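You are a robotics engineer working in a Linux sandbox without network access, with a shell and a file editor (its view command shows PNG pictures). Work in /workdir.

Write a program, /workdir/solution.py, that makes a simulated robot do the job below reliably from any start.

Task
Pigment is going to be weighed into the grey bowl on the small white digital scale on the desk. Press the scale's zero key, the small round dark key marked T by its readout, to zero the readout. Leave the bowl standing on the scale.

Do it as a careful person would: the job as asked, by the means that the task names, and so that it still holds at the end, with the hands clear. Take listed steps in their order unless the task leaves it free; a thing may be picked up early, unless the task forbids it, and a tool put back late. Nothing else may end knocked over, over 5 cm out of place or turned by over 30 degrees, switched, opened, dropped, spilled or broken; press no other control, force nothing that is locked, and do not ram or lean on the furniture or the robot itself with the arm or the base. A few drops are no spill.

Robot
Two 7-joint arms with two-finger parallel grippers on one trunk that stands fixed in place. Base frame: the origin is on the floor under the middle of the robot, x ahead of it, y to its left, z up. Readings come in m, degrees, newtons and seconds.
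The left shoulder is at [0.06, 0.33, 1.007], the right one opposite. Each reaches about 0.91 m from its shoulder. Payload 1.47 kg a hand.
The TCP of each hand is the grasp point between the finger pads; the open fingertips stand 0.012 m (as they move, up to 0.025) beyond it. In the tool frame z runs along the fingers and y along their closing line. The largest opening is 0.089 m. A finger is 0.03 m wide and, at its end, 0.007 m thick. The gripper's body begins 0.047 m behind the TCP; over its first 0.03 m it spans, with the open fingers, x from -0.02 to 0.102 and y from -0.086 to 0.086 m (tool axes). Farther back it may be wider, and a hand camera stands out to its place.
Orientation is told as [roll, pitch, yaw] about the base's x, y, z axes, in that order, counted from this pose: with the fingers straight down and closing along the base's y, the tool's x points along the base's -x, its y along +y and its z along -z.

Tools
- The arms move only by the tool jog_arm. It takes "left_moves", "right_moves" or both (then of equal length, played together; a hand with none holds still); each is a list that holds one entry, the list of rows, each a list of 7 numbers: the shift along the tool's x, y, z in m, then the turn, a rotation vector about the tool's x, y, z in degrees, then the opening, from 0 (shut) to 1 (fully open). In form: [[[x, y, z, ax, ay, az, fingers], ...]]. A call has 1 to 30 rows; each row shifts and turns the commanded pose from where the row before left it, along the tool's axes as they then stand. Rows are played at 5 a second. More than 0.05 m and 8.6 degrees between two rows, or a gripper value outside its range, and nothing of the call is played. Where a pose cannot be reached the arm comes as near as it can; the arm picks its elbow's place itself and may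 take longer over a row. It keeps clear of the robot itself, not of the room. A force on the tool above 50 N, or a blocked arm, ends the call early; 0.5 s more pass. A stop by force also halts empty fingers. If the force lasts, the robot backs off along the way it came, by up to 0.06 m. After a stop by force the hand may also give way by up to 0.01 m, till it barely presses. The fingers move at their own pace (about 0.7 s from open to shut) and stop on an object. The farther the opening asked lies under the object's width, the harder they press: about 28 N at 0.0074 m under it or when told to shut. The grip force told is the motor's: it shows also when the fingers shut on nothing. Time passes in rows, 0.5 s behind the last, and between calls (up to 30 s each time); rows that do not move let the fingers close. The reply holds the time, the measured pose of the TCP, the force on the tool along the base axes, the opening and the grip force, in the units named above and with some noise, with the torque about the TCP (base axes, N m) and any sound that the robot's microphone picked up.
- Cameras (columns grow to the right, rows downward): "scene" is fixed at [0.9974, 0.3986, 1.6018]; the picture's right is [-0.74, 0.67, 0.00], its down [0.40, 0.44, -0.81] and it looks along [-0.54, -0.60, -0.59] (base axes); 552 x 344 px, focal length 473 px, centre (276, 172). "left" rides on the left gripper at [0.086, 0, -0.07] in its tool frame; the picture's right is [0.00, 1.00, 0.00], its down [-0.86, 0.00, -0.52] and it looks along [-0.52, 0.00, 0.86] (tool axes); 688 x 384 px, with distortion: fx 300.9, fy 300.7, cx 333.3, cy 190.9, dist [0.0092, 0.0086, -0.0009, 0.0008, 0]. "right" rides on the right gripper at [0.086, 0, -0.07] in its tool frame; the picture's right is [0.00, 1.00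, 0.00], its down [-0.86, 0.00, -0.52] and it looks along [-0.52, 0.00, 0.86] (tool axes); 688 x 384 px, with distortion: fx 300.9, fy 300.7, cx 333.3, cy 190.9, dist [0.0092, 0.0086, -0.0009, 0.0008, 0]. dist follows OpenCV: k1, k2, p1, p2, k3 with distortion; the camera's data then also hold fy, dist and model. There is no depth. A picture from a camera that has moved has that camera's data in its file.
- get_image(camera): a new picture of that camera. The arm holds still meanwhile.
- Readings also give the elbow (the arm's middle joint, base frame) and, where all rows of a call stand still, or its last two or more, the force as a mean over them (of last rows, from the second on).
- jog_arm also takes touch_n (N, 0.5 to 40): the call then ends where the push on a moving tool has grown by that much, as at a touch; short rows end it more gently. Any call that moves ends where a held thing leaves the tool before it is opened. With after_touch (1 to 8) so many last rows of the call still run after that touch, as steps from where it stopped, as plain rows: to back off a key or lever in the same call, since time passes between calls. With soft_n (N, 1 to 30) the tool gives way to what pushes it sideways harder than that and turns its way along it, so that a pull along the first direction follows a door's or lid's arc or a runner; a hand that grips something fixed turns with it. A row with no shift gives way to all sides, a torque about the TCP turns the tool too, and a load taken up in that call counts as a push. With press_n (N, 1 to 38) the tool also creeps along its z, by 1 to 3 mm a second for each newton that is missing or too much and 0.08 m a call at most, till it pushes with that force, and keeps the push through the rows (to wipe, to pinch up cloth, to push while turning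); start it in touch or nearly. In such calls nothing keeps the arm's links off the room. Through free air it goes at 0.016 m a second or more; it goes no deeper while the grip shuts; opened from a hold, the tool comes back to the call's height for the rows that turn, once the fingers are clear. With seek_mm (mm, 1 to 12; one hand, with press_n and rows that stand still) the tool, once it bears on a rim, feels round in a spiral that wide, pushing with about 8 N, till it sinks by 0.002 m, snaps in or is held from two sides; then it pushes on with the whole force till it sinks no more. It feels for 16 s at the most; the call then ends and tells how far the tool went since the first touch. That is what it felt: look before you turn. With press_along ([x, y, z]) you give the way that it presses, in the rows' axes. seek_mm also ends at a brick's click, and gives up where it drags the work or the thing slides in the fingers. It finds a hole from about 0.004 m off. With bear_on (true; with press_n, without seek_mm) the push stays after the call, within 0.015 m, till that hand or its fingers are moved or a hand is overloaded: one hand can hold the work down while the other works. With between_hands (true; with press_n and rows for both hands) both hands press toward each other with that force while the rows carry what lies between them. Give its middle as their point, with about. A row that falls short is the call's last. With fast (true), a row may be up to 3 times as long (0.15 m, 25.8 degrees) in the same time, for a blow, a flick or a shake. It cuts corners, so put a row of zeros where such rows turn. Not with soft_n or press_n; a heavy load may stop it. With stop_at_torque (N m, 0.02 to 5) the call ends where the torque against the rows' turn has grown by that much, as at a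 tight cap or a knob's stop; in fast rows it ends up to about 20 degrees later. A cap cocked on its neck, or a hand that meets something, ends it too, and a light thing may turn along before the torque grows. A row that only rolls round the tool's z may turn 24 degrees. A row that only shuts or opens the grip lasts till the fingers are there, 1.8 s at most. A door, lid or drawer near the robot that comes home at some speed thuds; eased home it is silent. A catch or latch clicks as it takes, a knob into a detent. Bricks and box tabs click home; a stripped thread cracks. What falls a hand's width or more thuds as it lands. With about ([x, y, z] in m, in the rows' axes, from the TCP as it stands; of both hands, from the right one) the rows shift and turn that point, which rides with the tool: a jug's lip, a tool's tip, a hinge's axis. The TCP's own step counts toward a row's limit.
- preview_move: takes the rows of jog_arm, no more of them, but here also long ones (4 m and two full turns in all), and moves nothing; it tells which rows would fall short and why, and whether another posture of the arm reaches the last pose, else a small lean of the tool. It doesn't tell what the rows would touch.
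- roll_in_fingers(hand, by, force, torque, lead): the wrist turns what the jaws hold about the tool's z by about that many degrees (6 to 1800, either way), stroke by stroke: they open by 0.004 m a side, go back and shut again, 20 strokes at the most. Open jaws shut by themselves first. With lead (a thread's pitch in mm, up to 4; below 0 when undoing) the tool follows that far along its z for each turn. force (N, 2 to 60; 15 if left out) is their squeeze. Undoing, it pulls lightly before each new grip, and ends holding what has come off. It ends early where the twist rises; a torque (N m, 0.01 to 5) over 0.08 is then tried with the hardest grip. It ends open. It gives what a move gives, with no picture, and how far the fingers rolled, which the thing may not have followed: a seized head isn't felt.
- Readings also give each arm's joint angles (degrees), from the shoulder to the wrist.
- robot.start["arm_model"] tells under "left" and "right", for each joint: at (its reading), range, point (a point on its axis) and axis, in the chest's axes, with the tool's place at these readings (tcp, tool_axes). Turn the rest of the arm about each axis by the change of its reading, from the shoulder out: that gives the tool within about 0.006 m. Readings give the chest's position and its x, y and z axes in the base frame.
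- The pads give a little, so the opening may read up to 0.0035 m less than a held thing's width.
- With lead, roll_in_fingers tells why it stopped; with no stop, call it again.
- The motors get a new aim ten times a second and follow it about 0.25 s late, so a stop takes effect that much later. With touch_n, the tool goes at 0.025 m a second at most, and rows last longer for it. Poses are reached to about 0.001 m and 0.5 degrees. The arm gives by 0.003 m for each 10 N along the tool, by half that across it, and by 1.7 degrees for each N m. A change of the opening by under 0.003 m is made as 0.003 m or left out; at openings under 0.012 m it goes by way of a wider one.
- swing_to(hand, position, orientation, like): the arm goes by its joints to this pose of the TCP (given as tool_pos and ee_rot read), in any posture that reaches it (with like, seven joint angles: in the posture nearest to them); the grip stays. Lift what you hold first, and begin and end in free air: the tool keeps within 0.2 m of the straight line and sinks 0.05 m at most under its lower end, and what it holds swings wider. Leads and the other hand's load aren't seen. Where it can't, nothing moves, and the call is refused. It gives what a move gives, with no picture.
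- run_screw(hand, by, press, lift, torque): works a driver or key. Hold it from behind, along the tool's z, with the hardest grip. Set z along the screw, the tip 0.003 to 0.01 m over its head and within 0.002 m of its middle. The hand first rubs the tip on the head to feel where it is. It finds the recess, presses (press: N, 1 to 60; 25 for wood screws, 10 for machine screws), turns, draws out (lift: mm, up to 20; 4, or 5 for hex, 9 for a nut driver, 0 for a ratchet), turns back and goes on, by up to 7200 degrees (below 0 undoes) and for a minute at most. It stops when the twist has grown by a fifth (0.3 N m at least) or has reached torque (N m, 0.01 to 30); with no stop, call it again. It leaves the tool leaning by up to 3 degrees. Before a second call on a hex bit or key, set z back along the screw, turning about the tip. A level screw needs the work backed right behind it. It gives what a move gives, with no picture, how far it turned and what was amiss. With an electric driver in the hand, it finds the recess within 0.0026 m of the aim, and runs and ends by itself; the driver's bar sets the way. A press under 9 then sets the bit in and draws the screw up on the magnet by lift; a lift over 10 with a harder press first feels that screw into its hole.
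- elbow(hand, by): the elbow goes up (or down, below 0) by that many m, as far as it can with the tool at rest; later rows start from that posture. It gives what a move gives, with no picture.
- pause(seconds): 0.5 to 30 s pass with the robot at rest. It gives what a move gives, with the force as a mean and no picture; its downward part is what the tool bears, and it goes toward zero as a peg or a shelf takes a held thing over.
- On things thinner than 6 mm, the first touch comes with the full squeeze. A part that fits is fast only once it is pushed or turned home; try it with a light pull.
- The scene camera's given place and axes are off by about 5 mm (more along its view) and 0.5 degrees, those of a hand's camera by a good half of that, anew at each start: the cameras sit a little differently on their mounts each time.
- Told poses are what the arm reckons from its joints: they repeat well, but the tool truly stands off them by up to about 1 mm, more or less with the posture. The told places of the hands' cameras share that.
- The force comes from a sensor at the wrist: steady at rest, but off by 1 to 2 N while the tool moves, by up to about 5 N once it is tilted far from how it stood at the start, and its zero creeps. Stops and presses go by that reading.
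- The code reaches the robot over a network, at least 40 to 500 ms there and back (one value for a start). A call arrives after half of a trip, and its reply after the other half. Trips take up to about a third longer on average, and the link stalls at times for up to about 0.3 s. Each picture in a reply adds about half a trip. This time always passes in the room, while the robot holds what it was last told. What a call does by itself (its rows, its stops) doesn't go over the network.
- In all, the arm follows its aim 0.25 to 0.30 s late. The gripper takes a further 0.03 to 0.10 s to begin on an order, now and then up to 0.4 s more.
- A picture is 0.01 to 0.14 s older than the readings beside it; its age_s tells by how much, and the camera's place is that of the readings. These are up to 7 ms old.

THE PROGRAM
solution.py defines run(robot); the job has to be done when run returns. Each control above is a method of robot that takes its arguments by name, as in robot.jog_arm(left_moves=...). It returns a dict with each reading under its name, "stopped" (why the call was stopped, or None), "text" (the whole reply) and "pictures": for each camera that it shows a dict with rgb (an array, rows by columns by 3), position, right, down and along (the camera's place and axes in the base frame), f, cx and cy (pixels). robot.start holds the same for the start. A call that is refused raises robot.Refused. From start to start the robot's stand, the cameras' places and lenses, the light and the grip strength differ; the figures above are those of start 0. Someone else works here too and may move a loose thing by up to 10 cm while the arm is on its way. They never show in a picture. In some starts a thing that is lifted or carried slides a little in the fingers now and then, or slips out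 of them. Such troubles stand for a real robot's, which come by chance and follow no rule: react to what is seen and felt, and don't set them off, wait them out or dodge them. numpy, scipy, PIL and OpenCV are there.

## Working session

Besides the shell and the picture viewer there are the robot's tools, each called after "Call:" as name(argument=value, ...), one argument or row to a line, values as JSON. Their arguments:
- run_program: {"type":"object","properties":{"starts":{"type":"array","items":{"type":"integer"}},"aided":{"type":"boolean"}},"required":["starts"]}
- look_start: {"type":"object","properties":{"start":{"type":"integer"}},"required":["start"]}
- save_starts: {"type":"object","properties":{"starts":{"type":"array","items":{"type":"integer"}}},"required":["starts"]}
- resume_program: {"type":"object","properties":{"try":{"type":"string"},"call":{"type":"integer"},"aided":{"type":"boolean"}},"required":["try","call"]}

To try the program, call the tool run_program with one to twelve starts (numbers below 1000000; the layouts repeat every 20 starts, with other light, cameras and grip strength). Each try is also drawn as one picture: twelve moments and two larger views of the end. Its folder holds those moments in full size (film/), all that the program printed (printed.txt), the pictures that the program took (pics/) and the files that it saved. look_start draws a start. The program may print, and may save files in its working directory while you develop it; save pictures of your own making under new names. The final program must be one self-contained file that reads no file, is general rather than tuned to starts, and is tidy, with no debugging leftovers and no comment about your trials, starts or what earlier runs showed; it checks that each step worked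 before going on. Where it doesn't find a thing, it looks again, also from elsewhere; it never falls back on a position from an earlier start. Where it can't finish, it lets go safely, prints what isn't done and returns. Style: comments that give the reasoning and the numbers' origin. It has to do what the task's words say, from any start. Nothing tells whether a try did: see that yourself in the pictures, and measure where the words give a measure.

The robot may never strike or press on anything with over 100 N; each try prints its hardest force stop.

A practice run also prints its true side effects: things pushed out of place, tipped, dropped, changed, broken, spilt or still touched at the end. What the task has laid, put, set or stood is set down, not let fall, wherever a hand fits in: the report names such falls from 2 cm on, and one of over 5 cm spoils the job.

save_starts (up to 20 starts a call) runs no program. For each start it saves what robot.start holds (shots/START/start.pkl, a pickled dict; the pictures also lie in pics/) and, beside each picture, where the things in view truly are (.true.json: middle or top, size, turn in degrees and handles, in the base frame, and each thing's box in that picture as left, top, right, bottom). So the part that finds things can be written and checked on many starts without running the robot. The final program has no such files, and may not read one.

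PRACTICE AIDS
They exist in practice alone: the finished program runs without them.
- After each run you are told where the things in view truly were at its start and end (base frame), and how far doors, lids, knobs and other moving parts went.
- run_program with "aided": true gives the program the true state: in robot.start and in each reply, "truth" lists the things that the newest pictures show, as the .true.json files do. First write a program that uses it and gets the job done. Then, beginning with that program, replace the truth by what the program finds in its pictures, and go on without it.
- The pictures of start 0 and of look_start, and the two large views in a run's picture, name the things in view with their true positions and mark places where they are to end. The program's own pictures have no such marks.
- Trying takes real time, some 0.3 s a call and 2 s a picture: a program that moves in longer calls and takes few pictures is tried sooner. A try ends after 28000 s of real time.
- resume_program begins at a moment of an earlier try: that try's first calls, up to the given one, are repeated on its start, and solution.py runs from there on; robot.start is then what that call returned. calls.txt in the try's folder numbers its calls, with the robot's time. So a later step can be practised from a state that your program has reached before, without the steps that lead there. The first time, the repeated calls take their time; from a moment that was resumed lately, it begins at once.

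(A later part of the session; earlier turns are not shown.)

Call:
run_program(
  starts=[101,222,343,464,585,706,827,948,1069,1190,1311,1432],
)

```text
start 101: the program ran to its end; ended at 47 s after 29 calls; force stops 0; side effects: none; picture: runs/012_start101/film.png
truly, at the start (base frame, m): fabric balance tare button middle [0.745, -0.074, 0.959], slid to -0.0 (shut 0.0, open 0.002); bowl middle [0.8, -0.178, 0.994], turned 180.0 degrees
truly, at the end (base frame, m): fabric balance tare button middle [0.745, -0.074, 0.959], slid to -0.0 (shut 0.0, open 0.002); bowl middle [0.8, -0.178, 0.994], turned 180.0 degrees; fabric balance middle [0.8, -0.16, 0.949], turned 180.0 degrees
truly, parts that move: fabric balance tare button slides from 0 (shut) to 2 (open) mm: -0 at the start, -0 to 0.5 on the way, -0 at the end; white mouse button slides from 0 (shut) to 2 (open) mm: -0 at the start, -0 to -0 on the way, -0 at the end; design computer power key slides from 0 (shut) to 2 (open) mm: -0 at the start, -0 to -0 on the way, -0 at the end
Pressed the key at [ 0.748 -0.077  0.961] with 5 N; heard click.
Done: the readout shows zero, the bowl stands on the scale and the hands are clear.

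start 222: the program ran to its end; ended at 41 s after 31 calls; force stops 0; side effects: none; picture: runs/012_start222/film.png
truly, at the start (base frame, m): fabric balance tare button middle [0.795, -0.074, 0.959], slid to -0.0 (shut 0.0, open 0.002); bowl middle [0.85, -0.178, 0.994], turned 180.0 degrees
truly, at the end (base frame, m): fabric balance tare button middle [0.795, -0.074, 0.959], slid to -0.0 (shut 0.0, open 0.002); bowl middle [0.85, -0.178, 0.994], turned 180.0 degrees; fabric balance middle [0.85, -0.16, 0.949], turned 180.0 degrees
truly, parts that move: fabric balance tare button slides from 0 (shut) to 2 (open) mm: -0 at the start, -0 to 1.5 on the way, -0 at the end
Pressed the key at [ 0.796 -0.078  0.964] with 5 N; heard click.
Done: the readout shows zero, the bowl stands on the scale and the hands are clear.

start 343: the program ran to its end; ended at 38 s after 29 calls; force stops 0; side effects: none; picture: runs/012_start343/film.png
truly, at the start (base frame, m): fabric balance tare button middle [0.745, -0.124, 0.959], slid to -0.0 (shut 0.0, open 0.002); bowl middle [0.8, -0.228, 0.994], turned 180.0 degrees
truly, at the end (base frame, m): fabric balance tare button middle [0.745, -0.124, 0.959], slid to -0.0 (shut 0.0, open 0.002); bowl middle [0.8, -0.228, 0.994], turned 180.0 degrees; fabric balance middle [0.8, -0.21, 0.949], turned 180.0 degrees
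truly, parts that move: fabric balance tare button slides from 0 (shut) to 2 (open) mm: -0 at the start, -0 to 0.8 on the way, -0 at the end; white mouse button slides from 0 (shut) to 2 (open) mm: -0 at the start, -0 to -0 on the way, -0 at the end
Pressed the key at [ 0.748 -0.123  0.958] with 5 N; heard click.
Done: the readout shows zero, the bowl stands on the scale and the hands are clear.

start 464: the program ran to its end; ended at 46 s after 29 calls; force stops 0; side effects: none; picture: runs/012_start464/film.png
truly, at the start (base frame, m): fabric balance tare button middle [0.745, -0.074, 0.959], slid to -0.0 (shut 0.0, open 0.002); bowl middle [0.8, -0.178, 0.994], turned 180.0 degrees
truly, at the end (base frame, m): fabric balance tare button middle [0.745, -0.074, 0.959], slid to -0.0 (shut 0.0, open 0.002); bowl middle [0.8, -0.178, 0.994], turned 180.0 degrees; fabric balance middle [0.8, -0.16, 0.949], turned 180.0 degrees
truly, parts that move: fabric balance tare button slides from 0 (shut) to 2 (open) mm: -0 at the start, -0 to 1 on the way, -0 at the end; white mouse button slides from 0 (shut) to 2 (open) mm: -0 at the start, -0 to -0 on the way, -0 at the end
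Pressed the key at [ 0.744 -0.073  0.967] with 5 N; heard click.
Done: the readout shows zero, the bowl stands on the scale and the hands are clear.

start 585: the program ran to its end; ended at 48 s after 31 calls; force stops 0; side effects: none; picture: runs/012_start585/film.png
truly, at the start (base frame, m): fabric balance tare button middle [0.795, -0.074, 0.959], slid to -0.0 (shut 0.0, open 0.002); bowl middle [0.85, -0.178, 0.994], turned 180.0 degrees
truly, at the end (base frame, m): fabric balance tare button middle [0.795, -0.074, 0.959], slid to -0.0 (shut 0.0, open 0.002); bowl middle [0.85, -0.178, 0.994], turned 180.0 degrees; fabric balance middle [0.85, -0.16, 0.949], turned 180.0 degrees
truly, parts that move: fabric balance tare button slides from 0 (shut) to 2 (open) mm: -0 at the start, -0 to 1.2 on the way, -0 at the end; white mouse button slides from 0 (shut) to 2 (open) mm: -0 at the start, -0 to -0 on the way, -0 at the end; design computer power key slides from 0 (shut) to 2 (open) mm: -0 at the start, -0 to -0 on the way, -0 at the end
Pressed the key at [ 0.794 -0.072  0.958] with 5 N; heard click.
Done: the readout shows zero, the bowl stands on the scale and the hands are clear.

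start 706: the program ran to its end; ended at 38 s after 29 calls; force stops 0; side effects: none; picture: runs/012_start706/film.png
truly, at the start (base frame, m): fabric balance tare button middle [0.745, -0.124, 0.959], slid to -0.0 (shut 0.0, open 0.002); bowl middle [0.8, -0.228, 0.994], turned 180.0 degrees
truly, at the end (base frame, m): fabric balance tare button middle [0.745, -0.124, 0.959], slid to -0.0 (shut 0.0, open 0.002); bowl middle [0.8, -0.228, 0.994], turned 180.0 degrees; fabric balance middle [0.8, -0.21, 0.949], turned 180.0 degrees
truly, parts that move: fabric balance tare button slides from 0 (shut) to 2 (open) mm: -0 at the start, -0 to 1.4 on the way, -0 at the end; white mouse button slides from 0 (shut) to 2 (open) mm: -0 at the start, -0 to -0 on the way, -0 at the end
Pressed the key at [ 0.748 -0.123  0.958] with 5 N; heard click.
Done: the readout shows zero, the bowl stands on the scale and the hands are clear.

start 827: the program ran to its end; ended at 44 s after 29 calls; force stops 0; side effects: none; picture: runs/012_start827/film.png
truly, at the start (base frame, m): fabric balance tare button middle [0.745, -0.074, 0.959], slid to -0.0 (shut 0.0, open 0.002); bowl middle [0.8, -0.178, 0.994], turned 180.0 degrees
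truly, at the end (base frame, m): fabric balance tare button middle [0.745, -0.074, 0.959], slid to -0.0 (shut 0.0, open 0.002); bowl middle [0.8, -0.178, 0.994], turned 180.0 degrees; fabric balance middle [0.8, -0.16, 0.949], turned 180.0 degrees
truly, parts that move: fabric balance tare button slides from 0 (shut) to 2 (open) mm: -0 at the start, -0 to 1.2 on the way, -0 at the end; white mouse button slides from 0 (shut) to 2 (open) mm: -0 at the start, -0 to -0 on the way, -0 at the end
Pressed the key at [ 0.741 -0.072  0.969] with 5 N; heard click.
Done: the readout shows zero, the bowl stands on the scale and the hands are clear.

start 948: the program ran to its end; ended at 44 s after 31 calls; force stops 0; side effects: none; picture: runs/012_start948/film.png
truly, at the start (base frame, m): fabric balance tare button middle [0.795, -0.074, 0.959], slid to -0.0 (shut 0.0, open 0.002); bowl middle [0.85, -0.178, 0.994], turned 180.0 degrees
truly, at the end (base frame, m): fabric balance tare button middle [0.795, -0.074, 0.959], slid to -0.0 (shut 0.0, open 0.002); bowl middle [0.85, -0.178, 0.994], turned 180.0 degrees; fabric balance middle [0.85, -0.16, 0.949], turned 180.0 degrees
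truly, parts that move: fabric balance tare button slides from 0 (shut) to 2 (open) mm: -0 at the start, -0 to 0.8 on the way, -0 at the end
Pressed the key at [ 0.795 -0.074  0.965] with 5 N; heard click.
Done: the readout shows zero, the bowl stands on the scale and the hands are clear.

start 1069: the program ran to its end; ended at 43 s after 29 calls; force stops 0; side effects: none; picture: runs/012_start1069/film.png
truly, at the start (base frame, m): fabric balance tare button middle [0.745, -0.124, 0.959], slid to -0.0 (shut 0.0, open 0.002); bowl middle [0.8, -0.228, 0.994], turned 180.0 degrees
truly, at the end (base frame, m): fabric balance tare button middle [0.745, -0.124, 0.959], slid to -0.0 (shut 0.0, open 0.002); bowl middle [0.8, -0.228, 0.994], turned 180.0 degrees; fabric balance middle [0.8, -0.21, 0.949], turned 180.0 degrees
truly, parts that move: fabric balance tare button slides from 0 (shut) to 2 (open) mm: -0 at the start, -0 to 1.5 on the way, -0 at the end; white mouse button slides from 0 (shut) to 2 (open) mm: -0 at the start, -0 to -0 on the way, -0 at the end
Pressed the key at [ 0.746 -0.125  0.958] with 5 N; heard click.
Done: the readout shows zero, the bowl stands on the scale and the hands are clear.

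start 1190: the program ran to its end; ended at 42 s after 29 calls; force stops 0; side effects: none; picture: runs/012_start1190/film.png
truly, at the start (base frame, m): fabric balance tare button middle [0.745, -0.074, 0.959], slid to -0.0 (shut 0.0, open 0.002); bowl middle [0.8, -0.178, 0.994], turned 180.0 degrees
truly, at the end (base frame, m): fabric balance tare button middle [0.745, -0.074, 0.959], slid to -0.0 (shut 0.0, open 0.002); bowl middle [0.8, -0.178, 0.994], turned 180.0 degrees; fabric balance middle [0.8, -0.16, 0.949], turned 180.0 degrees
truly, parts that move: fabric balance tare button slides from 0 (shut) to 2 (open) mm: -0 at the start, -0 to 1.3 on the way, -0 at the end; white mouse button slides from 0 (shut) to 2 (open) mm: -0 at the start, -0 to -0 on the way, -0 at the end; design computer power key slides from 0 (shut) to 2 (open) mm: -0 at the start, -0 to -0 on the way, -0 at the end
Pressed the key at [ 0.747 -0.077  0.959] with 5 N; heard click.
Done: the readout shows zero, the bowl stands on the scale and the hands are clear.

start 1311: the program ran to its end; ended at 41 s after 31 calls; force stops 0; side effects: none; picture: runs/012_start1311/film.png
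truly, at the start (base frame, m): fabric balance tare button middle [0.795, -0.074, 0.959], slid to -0.0 (shut 0.0, open 0.002); bowl middle [0.85, -0.178, 0.994], turned 180.0 degrees
truly, at the end (base frame, m): fabric balance tare button middle [0.795, -0.074, 0.959], slid to -0.0 (shut 0.0, open 0.002); bowl middle [0.85, -0.178, 0.994], turned 180.0 degrees; fabric balance middle [0.85, -0.16, 0.949], turned 180.0 degrees
truly, parts that move: fabric balance tare button slides from 0 (shut) to 2 (open) mm: -0 at the start, -0 to 1.2 on the way, -0 at the end
Pressed the key at [ 0.796 -0.073  0.96 ] with 5 N; heard click.
Done: the readout shows zero, the bowl stands on the scale and the hands are clear.

start 1432: the program ran to its end; ended at 42 s after 29 calls; force stops 0; side effects: none; picture: runs/012_start1432/film.png
truly, at the start (base frame, m): fabric balance tare button middle [0.745, -0.124, 0.959], slid to -0.0 (shut 0.0, open 0.002); bowl middle [0.8, -0.228, 0.994], turned 180.0 degrees
truly, at the end (base frame, m): fabric balance tare button middle [0.745, -0.124, 0.959], slid to -0.0 (shut 0.0, open 0.002); bowl middle [0.8, -0.228, 0.994], turned 180.0 degrees; fabric balance middle [0.8, -0.21, 0.949], turned 180.0 degrees
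truly, parts that move: fabric balance tare button slides from 0 (shut) to 2 (open) mm: -0 at the start, -0 to 1.5 on the way, -0 at the end
Pressed the key at [ 0.745 -0.122  0.96 ] with 5 N; heard click.
Done: the readout shows zero, the bowl stands on the scale and the hands are clear.
```

```bash
cd /workdir && ls runs/012_start101 runs/012_start101/pics runs/012_start101/film && cat runs/012_start101/calls.txt | cut -c1-160
```

```text
runs/012_start101:
calls.txt
film
film.png
pics
printed.txt
solution.py

runs/012_start101/film:
00_0s.png
01_5s.png
02_5s.png
03_11s.png
04_18s.png
05_23s.png
06_23s.png
07_33s.png
08_39s.png
09_45s.png
10_45s.png
11_47s.png

runs/012_start101/pics:
000_left.json
000_left.png
000_right.json
000_right.png
000_scene.json
000_scene.png
005_right.json
005_right.png
008_right.json
008_right.png
012_right.json
012_right.png
017_right.json
017_right.png
021_right.json
021_right.png
031_right.json
031_right.png
036_right.json
036_right.png
1 4.0 s swing_to
2 5.5 s jog_arm
3 6.7 s pause
4 7.0 s get_image
5 9.1 s jog_arm
6 10.3 s pause
7 10.6 s get_image
8 12.4 s jog_arm
9 13.6 s pause
10 13.8 s get_image
11 14.4 s preview_move
12 17.9 s jog_arm
13 19.2 s pause
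14 19.4 s get_image
15 21.9 s jog_arm
16 23.1 s pause
17 23.4 s get_image
18 28.0 s jog_arm
19 32.8 s jog_arm
20 34.4 s jog_arm
21 36.0 s jog_arm
22 37.0 s jog_arm
23 39.2 s pause
24 40.4 s pause
25 40.6 s get_image
26 42.7 s jog_arm
27 45.0 s jog_arm
28 46.3 s pause
29 46.6 s get_image
```

View /workdir/runs/012_start585/film.png

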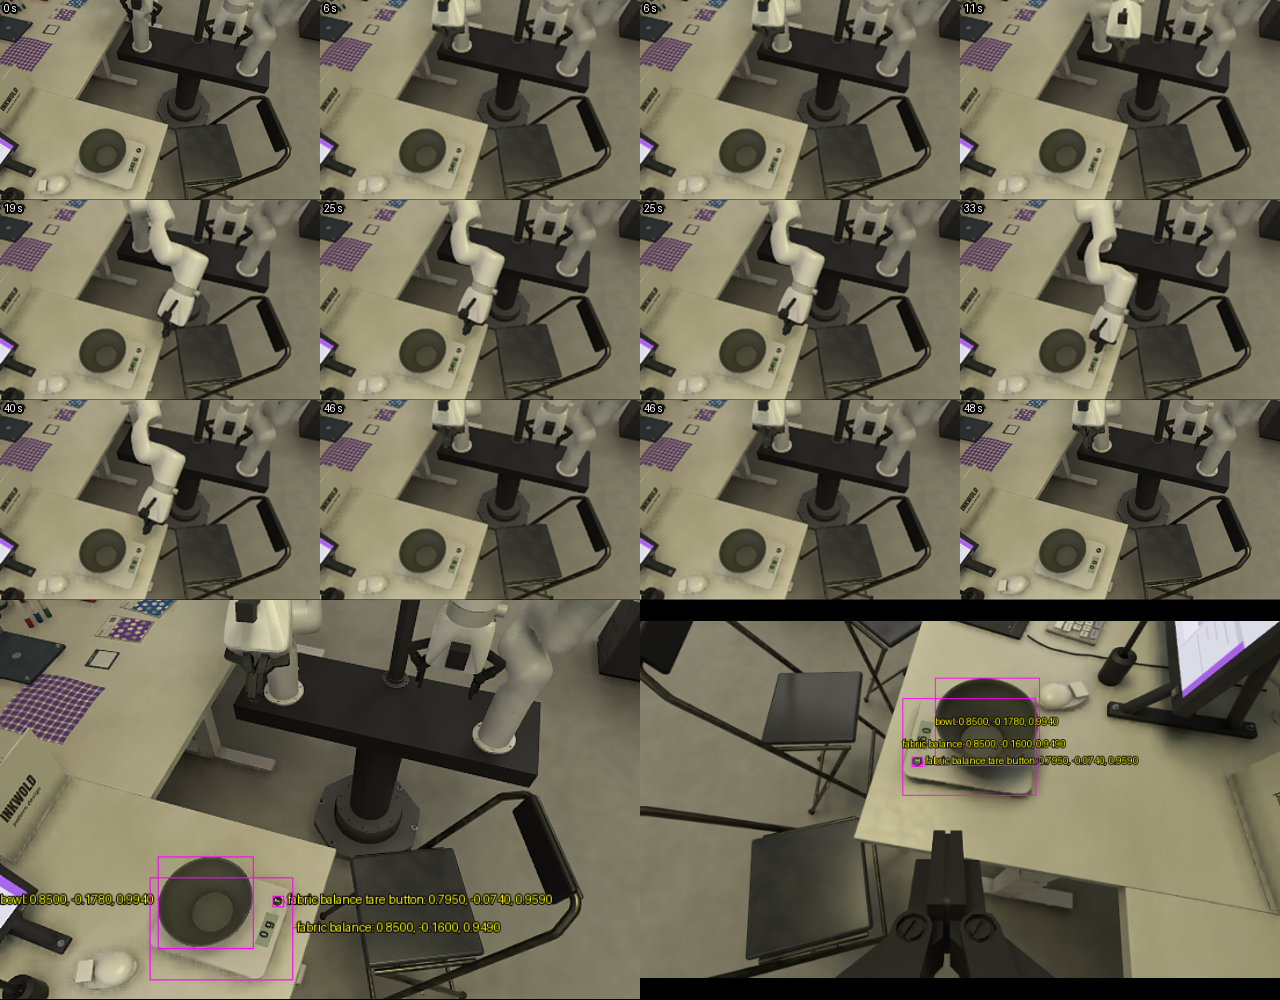

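```bash
cd /workdir && cat > dev/sheet_final.py <<'E'
import sys,glob,os
from PIL import Image, ImageDraw
dirs=sorted(glob.glob('runs/%s_start*'%sys.argv[1]), key=lambda d:int(d.split('start')[1]))
W,H=210,210
sheet=Image.new('RGB',(W*6,H*((len(dirs)+2)//3)))
for i,d in enumerate(dirs):
    ps=sorted(glob.glob(d+'/pics/*right.png'))
    for j,(p,l) in enumerate(((ps[-3],'before'),(ps[-2],'after'))):
        im=Image.open(p).convert('RGB').crop((245,30,455,240))
        ImageDraw.Draw(im).text((3,3),d.split('start')[1]+' '+l,fill=(255,0,0))
        sheet.paste(im,((i%3*2+j)*W,i//3*H))
sheet.save('dev/sheet_%s.png'%sys.argv[1])
E
python dev/sheet_final.py 012
```

```text
(no output)
```

View /workdir/dev/sheet_012.png

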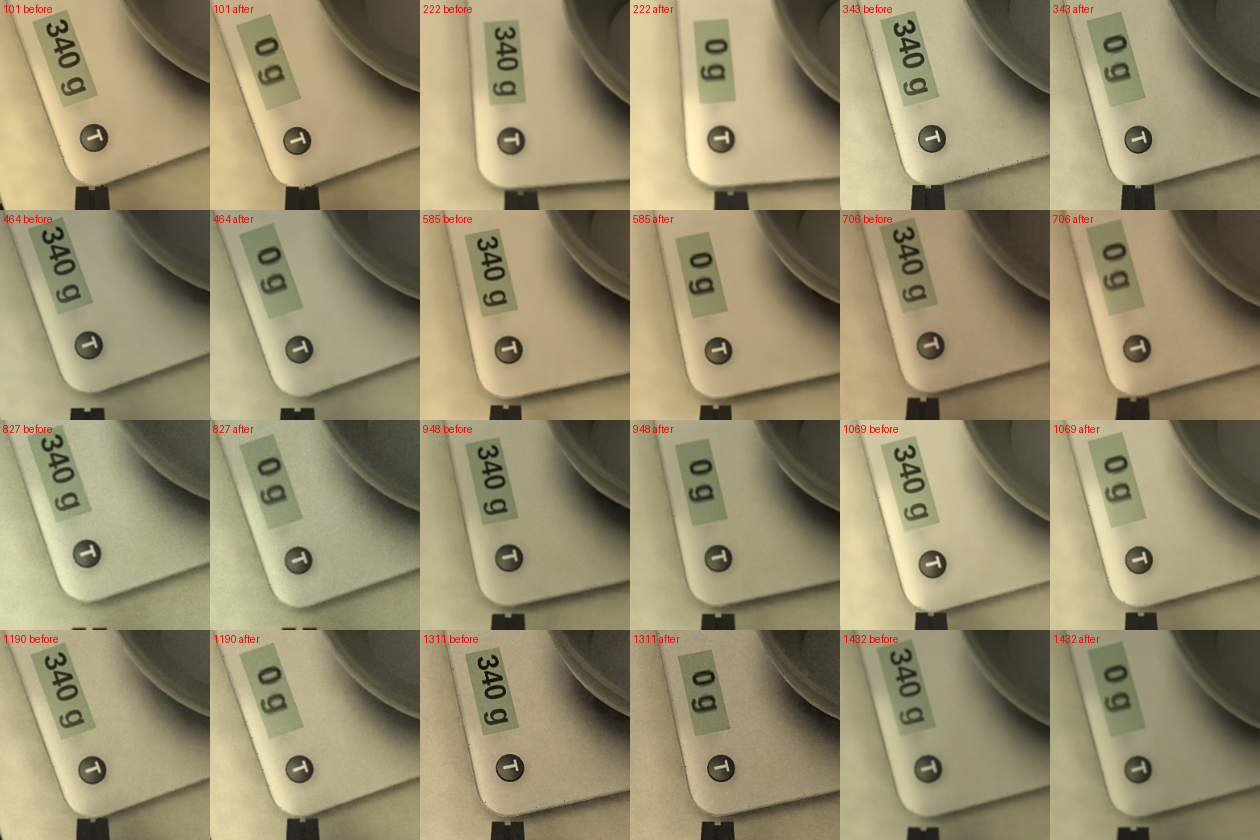

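Call:
run_program(
  starts=[5013,17774,28915,40236,93457,151118,264839,377700,481902,612345,777773,909091],
)

```text
start 5013: the program ran to its end; ended at 43 s after 29 calls; force stops 0; side effects: none; picture: runs/013_start5013/film.png
truly, at the start (base frame, m): fabric balance tare button middle [0.745, -0.074, 0.959], slid to -0.0 (shut 0.0, open 0.002); bowl middle [0.8, -0.178, 0.994], turned 180.0 degrees
truly, at the end (base frame, m): fabric balance tare button middle [0.745, -0.074, 0.959], slid to -0.0 (shut 0.0, open 0.002); bowl middle [0.8, -0.178, 0.994], turned 180.0 degrees; fabric balance middle [0.8, -0.16, 0.949], turned 180.0 degrees
truly, parts that move: fabric balance tare button slides from 0 (shut) to 2 (open) mm: -0 at the start, -0 to 1.5 on the way, -0 at the end; white mouse button slides from 0 (shut) to 2 (open) mm: -0 at the start, -0 to -0 on the way, -0 at the end
Pressed the key at [ 0.745 -0.077  0.968] with 5 N; heard click.
Done: the readout shows zero, the bowl stands on the scale and the hands are clear.

start 17774: the program ran to its end; ended at 43 s after 31 calls; force stops 0; side effects: none; picture: runs/013_start17774/film.png
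truly, at the start (base frame, m): fabric balance tare button middle [0.795, -0.074, 0.959], slid to -0.0 (shut 0.0, open 0.002); bowl middle [0.85, -0.178, 0.994], turned 180.0 degrees
truly, at the end (base frame, m): fabric balance tare button middle [0.795, -0.074, 0.959], slid to -0.0 (shut 0.0, open 0.002); bowl middle [0.85, -0.178, 0.994], turned 180.0 degrees; fabric balance middle [0.85, -0.16, 0.949], turned 180.0 degrees
truly, parts that move: fabric balance tare button slides from 0 (shut) to 2 (open) mm: -0 at the start, -0 to 1.6 on the way, -0 at the end
Pressed the key at [ 0.791 -0.074  0.962] with 5 N; heard click.
Done: the readout shows zero, the bowl stands on the scale and the hands are clear.

start 28915: the program ran to its end; ended at 48 s after 29 calls; force stops 0; side effects: none; picture: runs/013_start28915/film.png
truly, at the start (base frame, m): fabric balance tare button middle [0.745, -0.124, 0.959], slid to -0.0 (shut 0.0, open 0.002); bowl middle [0.8, -0.228, 0.994], turned 180.0 degrees
truly, at the end (base frame, m): fabric balance tare button middle [0.745, -0.124, 0.959], slid to -0.0 (shut 0.0, open 0.002); bowl middle [0.8, -0.228, 0.994], turned 180.0 degrees; fabric balance middle [0.8, -0.21, 0.949], turned 180.0 degrees
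truly, parts that move: fabric balance tare button slides from 0 (shut) to 2 (open) mm: -0 at the start, -0 to 0.8 on the way, -0 at the end; white mouse button slides from 0 (shut) to 2 (open) mm: -0 at the start, -0 to -0 on the way, -0 at the end; design computer power key slides from 0 (shut) to 2 (open) mm: -0 at the start, -0 to -0 on the way, -0 at the end
Pressed the key at [ 0.747 -0.123  0.964] with 5 N; heard click.
Done: the readout shows zero, the bowl stands on the scale and the hands are clear.

start 40236: the program ran to its end; ended at 38 s after 29 calls; force stops 0; side effects: none; picture: runs/013_start40236/film.png
truly, at the start (base frame, m): fabric balance tare button middle [0.745, -0.074, 0.959], slid to -0.0 (shut 0.0, open 0.002); bowl middle [0.8, -0.178, 0.994], turned 180.0 degrees
truly, at the end (base frame, m): fabric balance tare button middle [0.745, -0.074, 0.959], slid to -0.0 (shut 0.0, open 0.002); bowl middle [0.8, -0.178, 0.994], turned 180.0 degrees; fabric balance middle [0.8, -0.16, 0.949], turned 180.0 degrees
truly, parts that move: fabric balance tare button slides from 0 (shut) to 2 (open) mm: -0 at the start, -0 to 1.2 on the way, -0 at the end
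Pressed the key at [ 0.744 -0.075  0.961] with 5 N; heard click.
Done: the readout shows zero, the bowl stands on the scale and the hands are clear.

start 93457: the program ran to its end; ended at 42 s after 31 calls; force stops 0; side effects: none; picture: runs/013_start93457/film.png
truly, at the start (base frame, m): fabric balance tare button middle [0.795, -0.074, 0.959], slid to -0.0 (shut 0.0, open 0.002); bowl middle [0.85, -0.178, 0.994], turned 180.0 degrees
truly, at the end (base frame, m): fabric balance tare button middle [0.795, -0.074, 0.959], slid to -0.0 (shut 0.0, open 0.002); bowl middle [0.85, -0.178, 0.994], turned 180.0 degrees; fabric balance middle [0.85, -0.16, 0.949], turned 180.0 degrees
truly, parts that move: fabric balance tare button slides from 0 (shut) to 2 (open) mm: -0 at the start, -0 to 0.6 on the way, -0 at the end; white mouse button slides from 0 (shut) to 2 (open) mm: -0 at the start, -0 to -0 on the way, -0 at the end; design computer power key slides from 0 (shut) to 2 (open) mm: -0 at the start, -0 to -0 on the way, -0 at the end
Pressed the key at [ 0.795 -0.074  0.958] with 5 N; heard click.
Done: the readout shows zero, the bowl stands on the scale and the hands are clear.

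start 151118: the program ran to its end; ended at 45 s after 29 calls; force stops 0; side effects: none; picture: runs/013_start151118/film.png
truly, at the start (base frame, m): fabric balance tare button middle [0.745, -0.074, 0.959], slid to -0.0 (shut 0.0, open 0.002); bowl middle [0.8, -0.178, 0.994], turned 180.0 degrees
truly, at the end (base frame, m): fabric balance tare button middle [0.745, -0.074, 0.959], slid to -0.0 (shut 0.0, open 0.002); bowl middle [0.8, -0.178, 0.994], turned 180.0 degrees; fabric balance middle [0.8, -0.16, 0.949], turned 180.0 degrees
truly, parts that move: fabric balance tare button slides from 0 (shut) to 2 (open) mm: -0 at the start, -0 to 0.8 on the way, -0 at the end; white mouse button slides from 0 (shut) to 2 (open) mm: -0 at the start, -0 to -0 on the way, -0 at the end
Pressed the key at [ 0.744 -0.075  0.963] with 5 N; heard click.
Done: the readout shows zero, the bowl stands on the scale and the hands are clear.

start 264839: the program ran to its end; ended at 44 s after 31 calls; force stops 0; side effects: none; picture: runs/013_start264839/film.png
truly, at the start (base frame, m): fabric balance tare button middle [0.795, -0.074, 0.959], slid to -0.0 (shut 0.0, open 0.002); bowl middle [0.85, -0.178, 0.994], turned 180.0 degrees
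truly, at the end (base frame, m): fabric balance tare button middle [0.795, -0.074, 0.959], slid to -0.0 (shut 0.0, open 0.002); bowl middle [0.85, -0.178, 0.994], turned 180.0 degrees; fabric balance middle [0.85, -0.16, 0.949], turned 180.0 degrees
truly, parts that move: fabric balance tare button slides from 0 (shut) to 2 (open) mm: -0 at the start, -0 to 1.2 on the way, -0 at the end; white mouse button slides from 0 (shut) to 2 (open) mm: -0 at the start, -0 to -0 on the way, -0 at the end
Pressed the key at [ 0.796 -0.075  0.961] with 5 N; heard click.
Done: the readout shows zero, the bowl stands on the scale and the hands are clear.

start 377700: the program ran to its end; ended at 40 s after 29 calls; force stops 0; side effects: none; picture: runs/013_start377700/film.png
truly, at the start (base frame, m): fabric balance tare button middle [0.745, -0.124, 0.959], slid to -0.0 (shut 0.0, open 0.002); bowl middle [0.8, -0.228, 0.994], turned 180.0 degrees
truly, at the end (base frame, m): fabric balance tare button middle [0.745, -0.124, 0.959], slid to -0.0 (shut 0.0, open 0.002); bowl middle [0.8, -0.228, 0.994], turned 180.0 degrees; fabric balance middle [0.8, -0.21, 0.949], turned 180.0 degrees
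truly, parts that move: fabric balance tare button slides from 0 (shut) to 2 (open) mm: -0 at the start, -0 to 1 on the way, -0 at the end; white mouse button slides from 0 (shut) to 2 (open) mm: -0 at the start, -0 to -0 on the way, -0 at the end; design computer power key slides from 0 (shut) to 2 (open) mm: -0 at the start, -0 to -0 on the way, -0 at the end
Pressed the key at [ 0.745 -0.125  0.96 ] with 5 N; heard click.
Done: the readout shows zero, the bowl stands on the scale and the hands are clear.

start 481902: the program ran to its end; ended at 42 s after 31 calls; force stops 0; side effects: none; picture: runs/013_start481902/film.png
truly, at the start (base frame, m): fabric balance tare button middle [0.795, -0.074, 0.959], slid to -0.0 (shut 0.0, open 0.002); bowl middle [0.85, -0.178, 0.994], turned 180.0 degrees
truly, at the end (base frame, m): fabric balance tare button middle [0.795, -0.074, 0.959], slid to -0.0 (shut 0.0, open 0.002); bowl middle [0.85, -0.178, 0.994], turned 180.0 degrees; fabric balance middle [0.85, -0.16, 0.949], turned 180.0 degrees
truly, parts that move: fabric balance tare button slides from 0 (shut) to 2 (open) mm: -0 at the start, -0 to 1.3 on the way, -0 at the end; white mouse button slides from 0 (shut) to 2 (open) mm: -0 at the start, -0 to -0 on the way, -0 at the end; design computer power key slides from 0 (shut) to 2 (open) mm: -0 at the start, -0 to -0 on the way, -0 at the end
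Pressed the key at [ 0.796 -0.074  0.961] with 5 N; heard click.
Done: the readout shows zero, the bowl stands on the scale and the hands are clear.

start 612345: the program ran to its end; ended at 42 s after 31 calls; force stops 0; side effects: none; picture: runs/013_start612345/film.png
truly, at the start (base frame, m): fabric balance tare button middle [0.795, -0.074, 0.959], slid to -0.0 (shut 0.0, open 0.002); bowl middle [0.85, -0.178, 0.994], turned 180.0 degrees
truly, at the end (base frame, m): fabric balance tare button middle [0.795, -0.074, 0.959], slid to -0.0 (shut 0.0, open 0.002); bowl middle [0.85, -0.178, 0.994], turned 180.0 degrees; fabric balance middle [0.85, -0.16, 0.949], turned 180.0 degrees
truly, parts that move: fabric balance tare button slides from 0 (shut) to 2 (open) mm: -0 at the start, -0 to 1.5 on the way, -0 at the end
Pressed the key at [ 0.794 -0.075  0.965] with 5 N; heard click.
Done: the readout shows zero, the bowl stands on the scale and the hands are clear.

start 777773: the program ran to its end; ended at 41 s after 29 calls; force stops 0; side effects: none; picture: runs/013_start777773/film.png
truly, at the start (base frame, m): fabric balance tare button middle [0.745, -0.074, 0.959], slid to -0.0 (shut 0.0, open 0.002); bowl middle [0.8, -0.178, 0.994], turned 180.0 degrees
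truly, at the end (base frame, m): fabric balance tare button middle [0.745, -0.074, 0.959], slid to -0.0 (shut 0.0, open 0.002); bowl middle [0.8, -0.178, 0.994], turned 180.0 degrees; fabric balance middle [0.8, -0.16, 0.949], turned 180.0 degrees
truly, parts that move: fabric balance tare button slides from 0 (shut) to 2 (open) mm: -0 at the start, -0 to 1.1 on the way, -0 at the end
Pressed the key at [ 0.745 -0.074  0.959] with 5 N; heard click.
Done: the readout shows zero, the bowl stands on the scale and the hands are clear.

start 909091: the program ran to its end; ended at 50 s after 31 calls; force stops 0; side effects: none; picture: runs/013_start909091/film.png
truly, at the start (base frame, m): fabric balance tare button middle [0.795, -0.074, 0.959], slid to -0.0 (shut 0.0, open 0.002); bowl middle [0.85, -0.178, 0.994], turned 180.0 degrees
truly, at the end (base frame, m): fabric balance tare button middle [0.795, -0.074, 0.959], slid to -0.0 (shut 0.0, open 0.002); bowl middle [0.85, -0.178, 0.994], turned 180.0 degrees; fabric balance middle [0.85, -0.16, 0.949], turned 180.0 degrees
truly, parts that move: fabric balance tare button slides from 0 (shut) to 2 (open) mm: -0 at the start, -0 to 1.3 on the way, -0 at the end; white mouse button slides from 0 (shut) to 2 (open) mm: -0 at the start, -0 to -0 on the way, -0 at the end; design computer power key slides from 0 (shut) to 2 (open) mm: -0 at the start, -0 to -0 on the way, -0 at the end
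Pressed the key at [ 0.793 -0.073  0.961] with 5 N; heard click.
Done: the readout shows zero, the bowl stands on the scale and the hands are clear.
```

```bash
cd /workdir && python dev/sheet_final.py 013 && md5sum solution.py runs/013_start909091/solution.py runs/012_start101/solution.py
```

```text
2cfea2b0fe7cad66d06adafe5f93c122  solution.py
2cfea2b0fe7cad66d06adafe5f93c122  runs/013_start909091/solution.py
2cfea2b0fe7cad66d06adafe5f93c122  runs/012_start101/solution.py
```

View /workdir/dev/sheet_013.png

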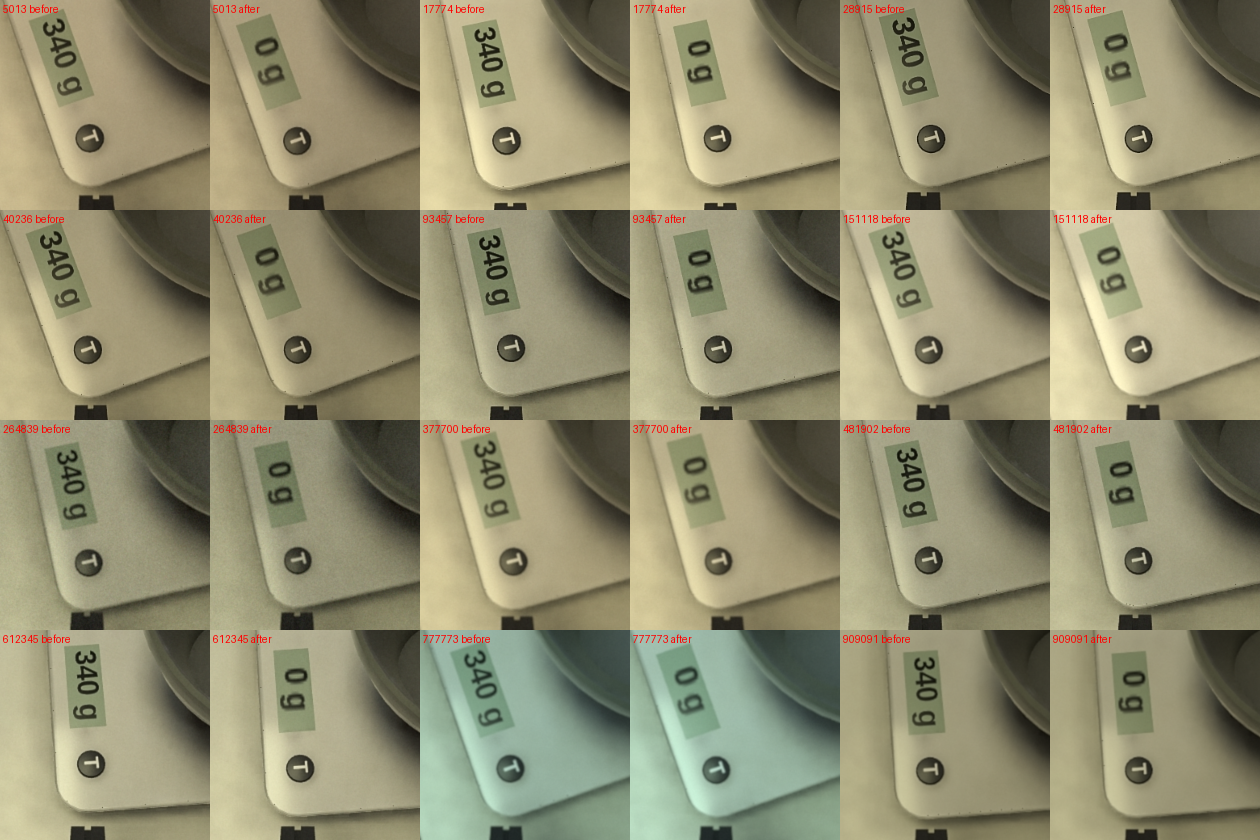

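View /workdir/runs/013_start28915/film.png

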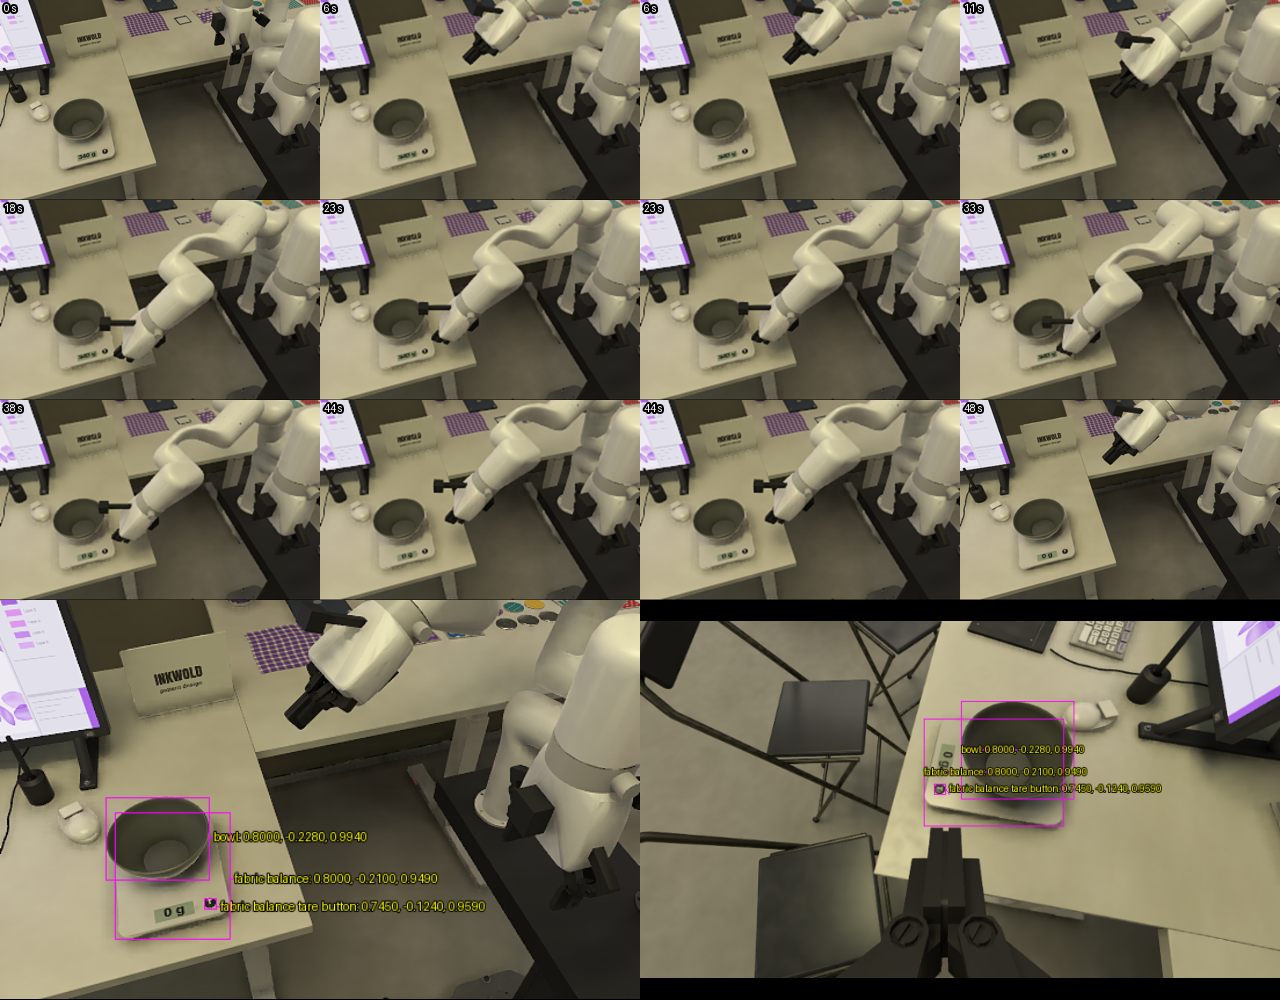

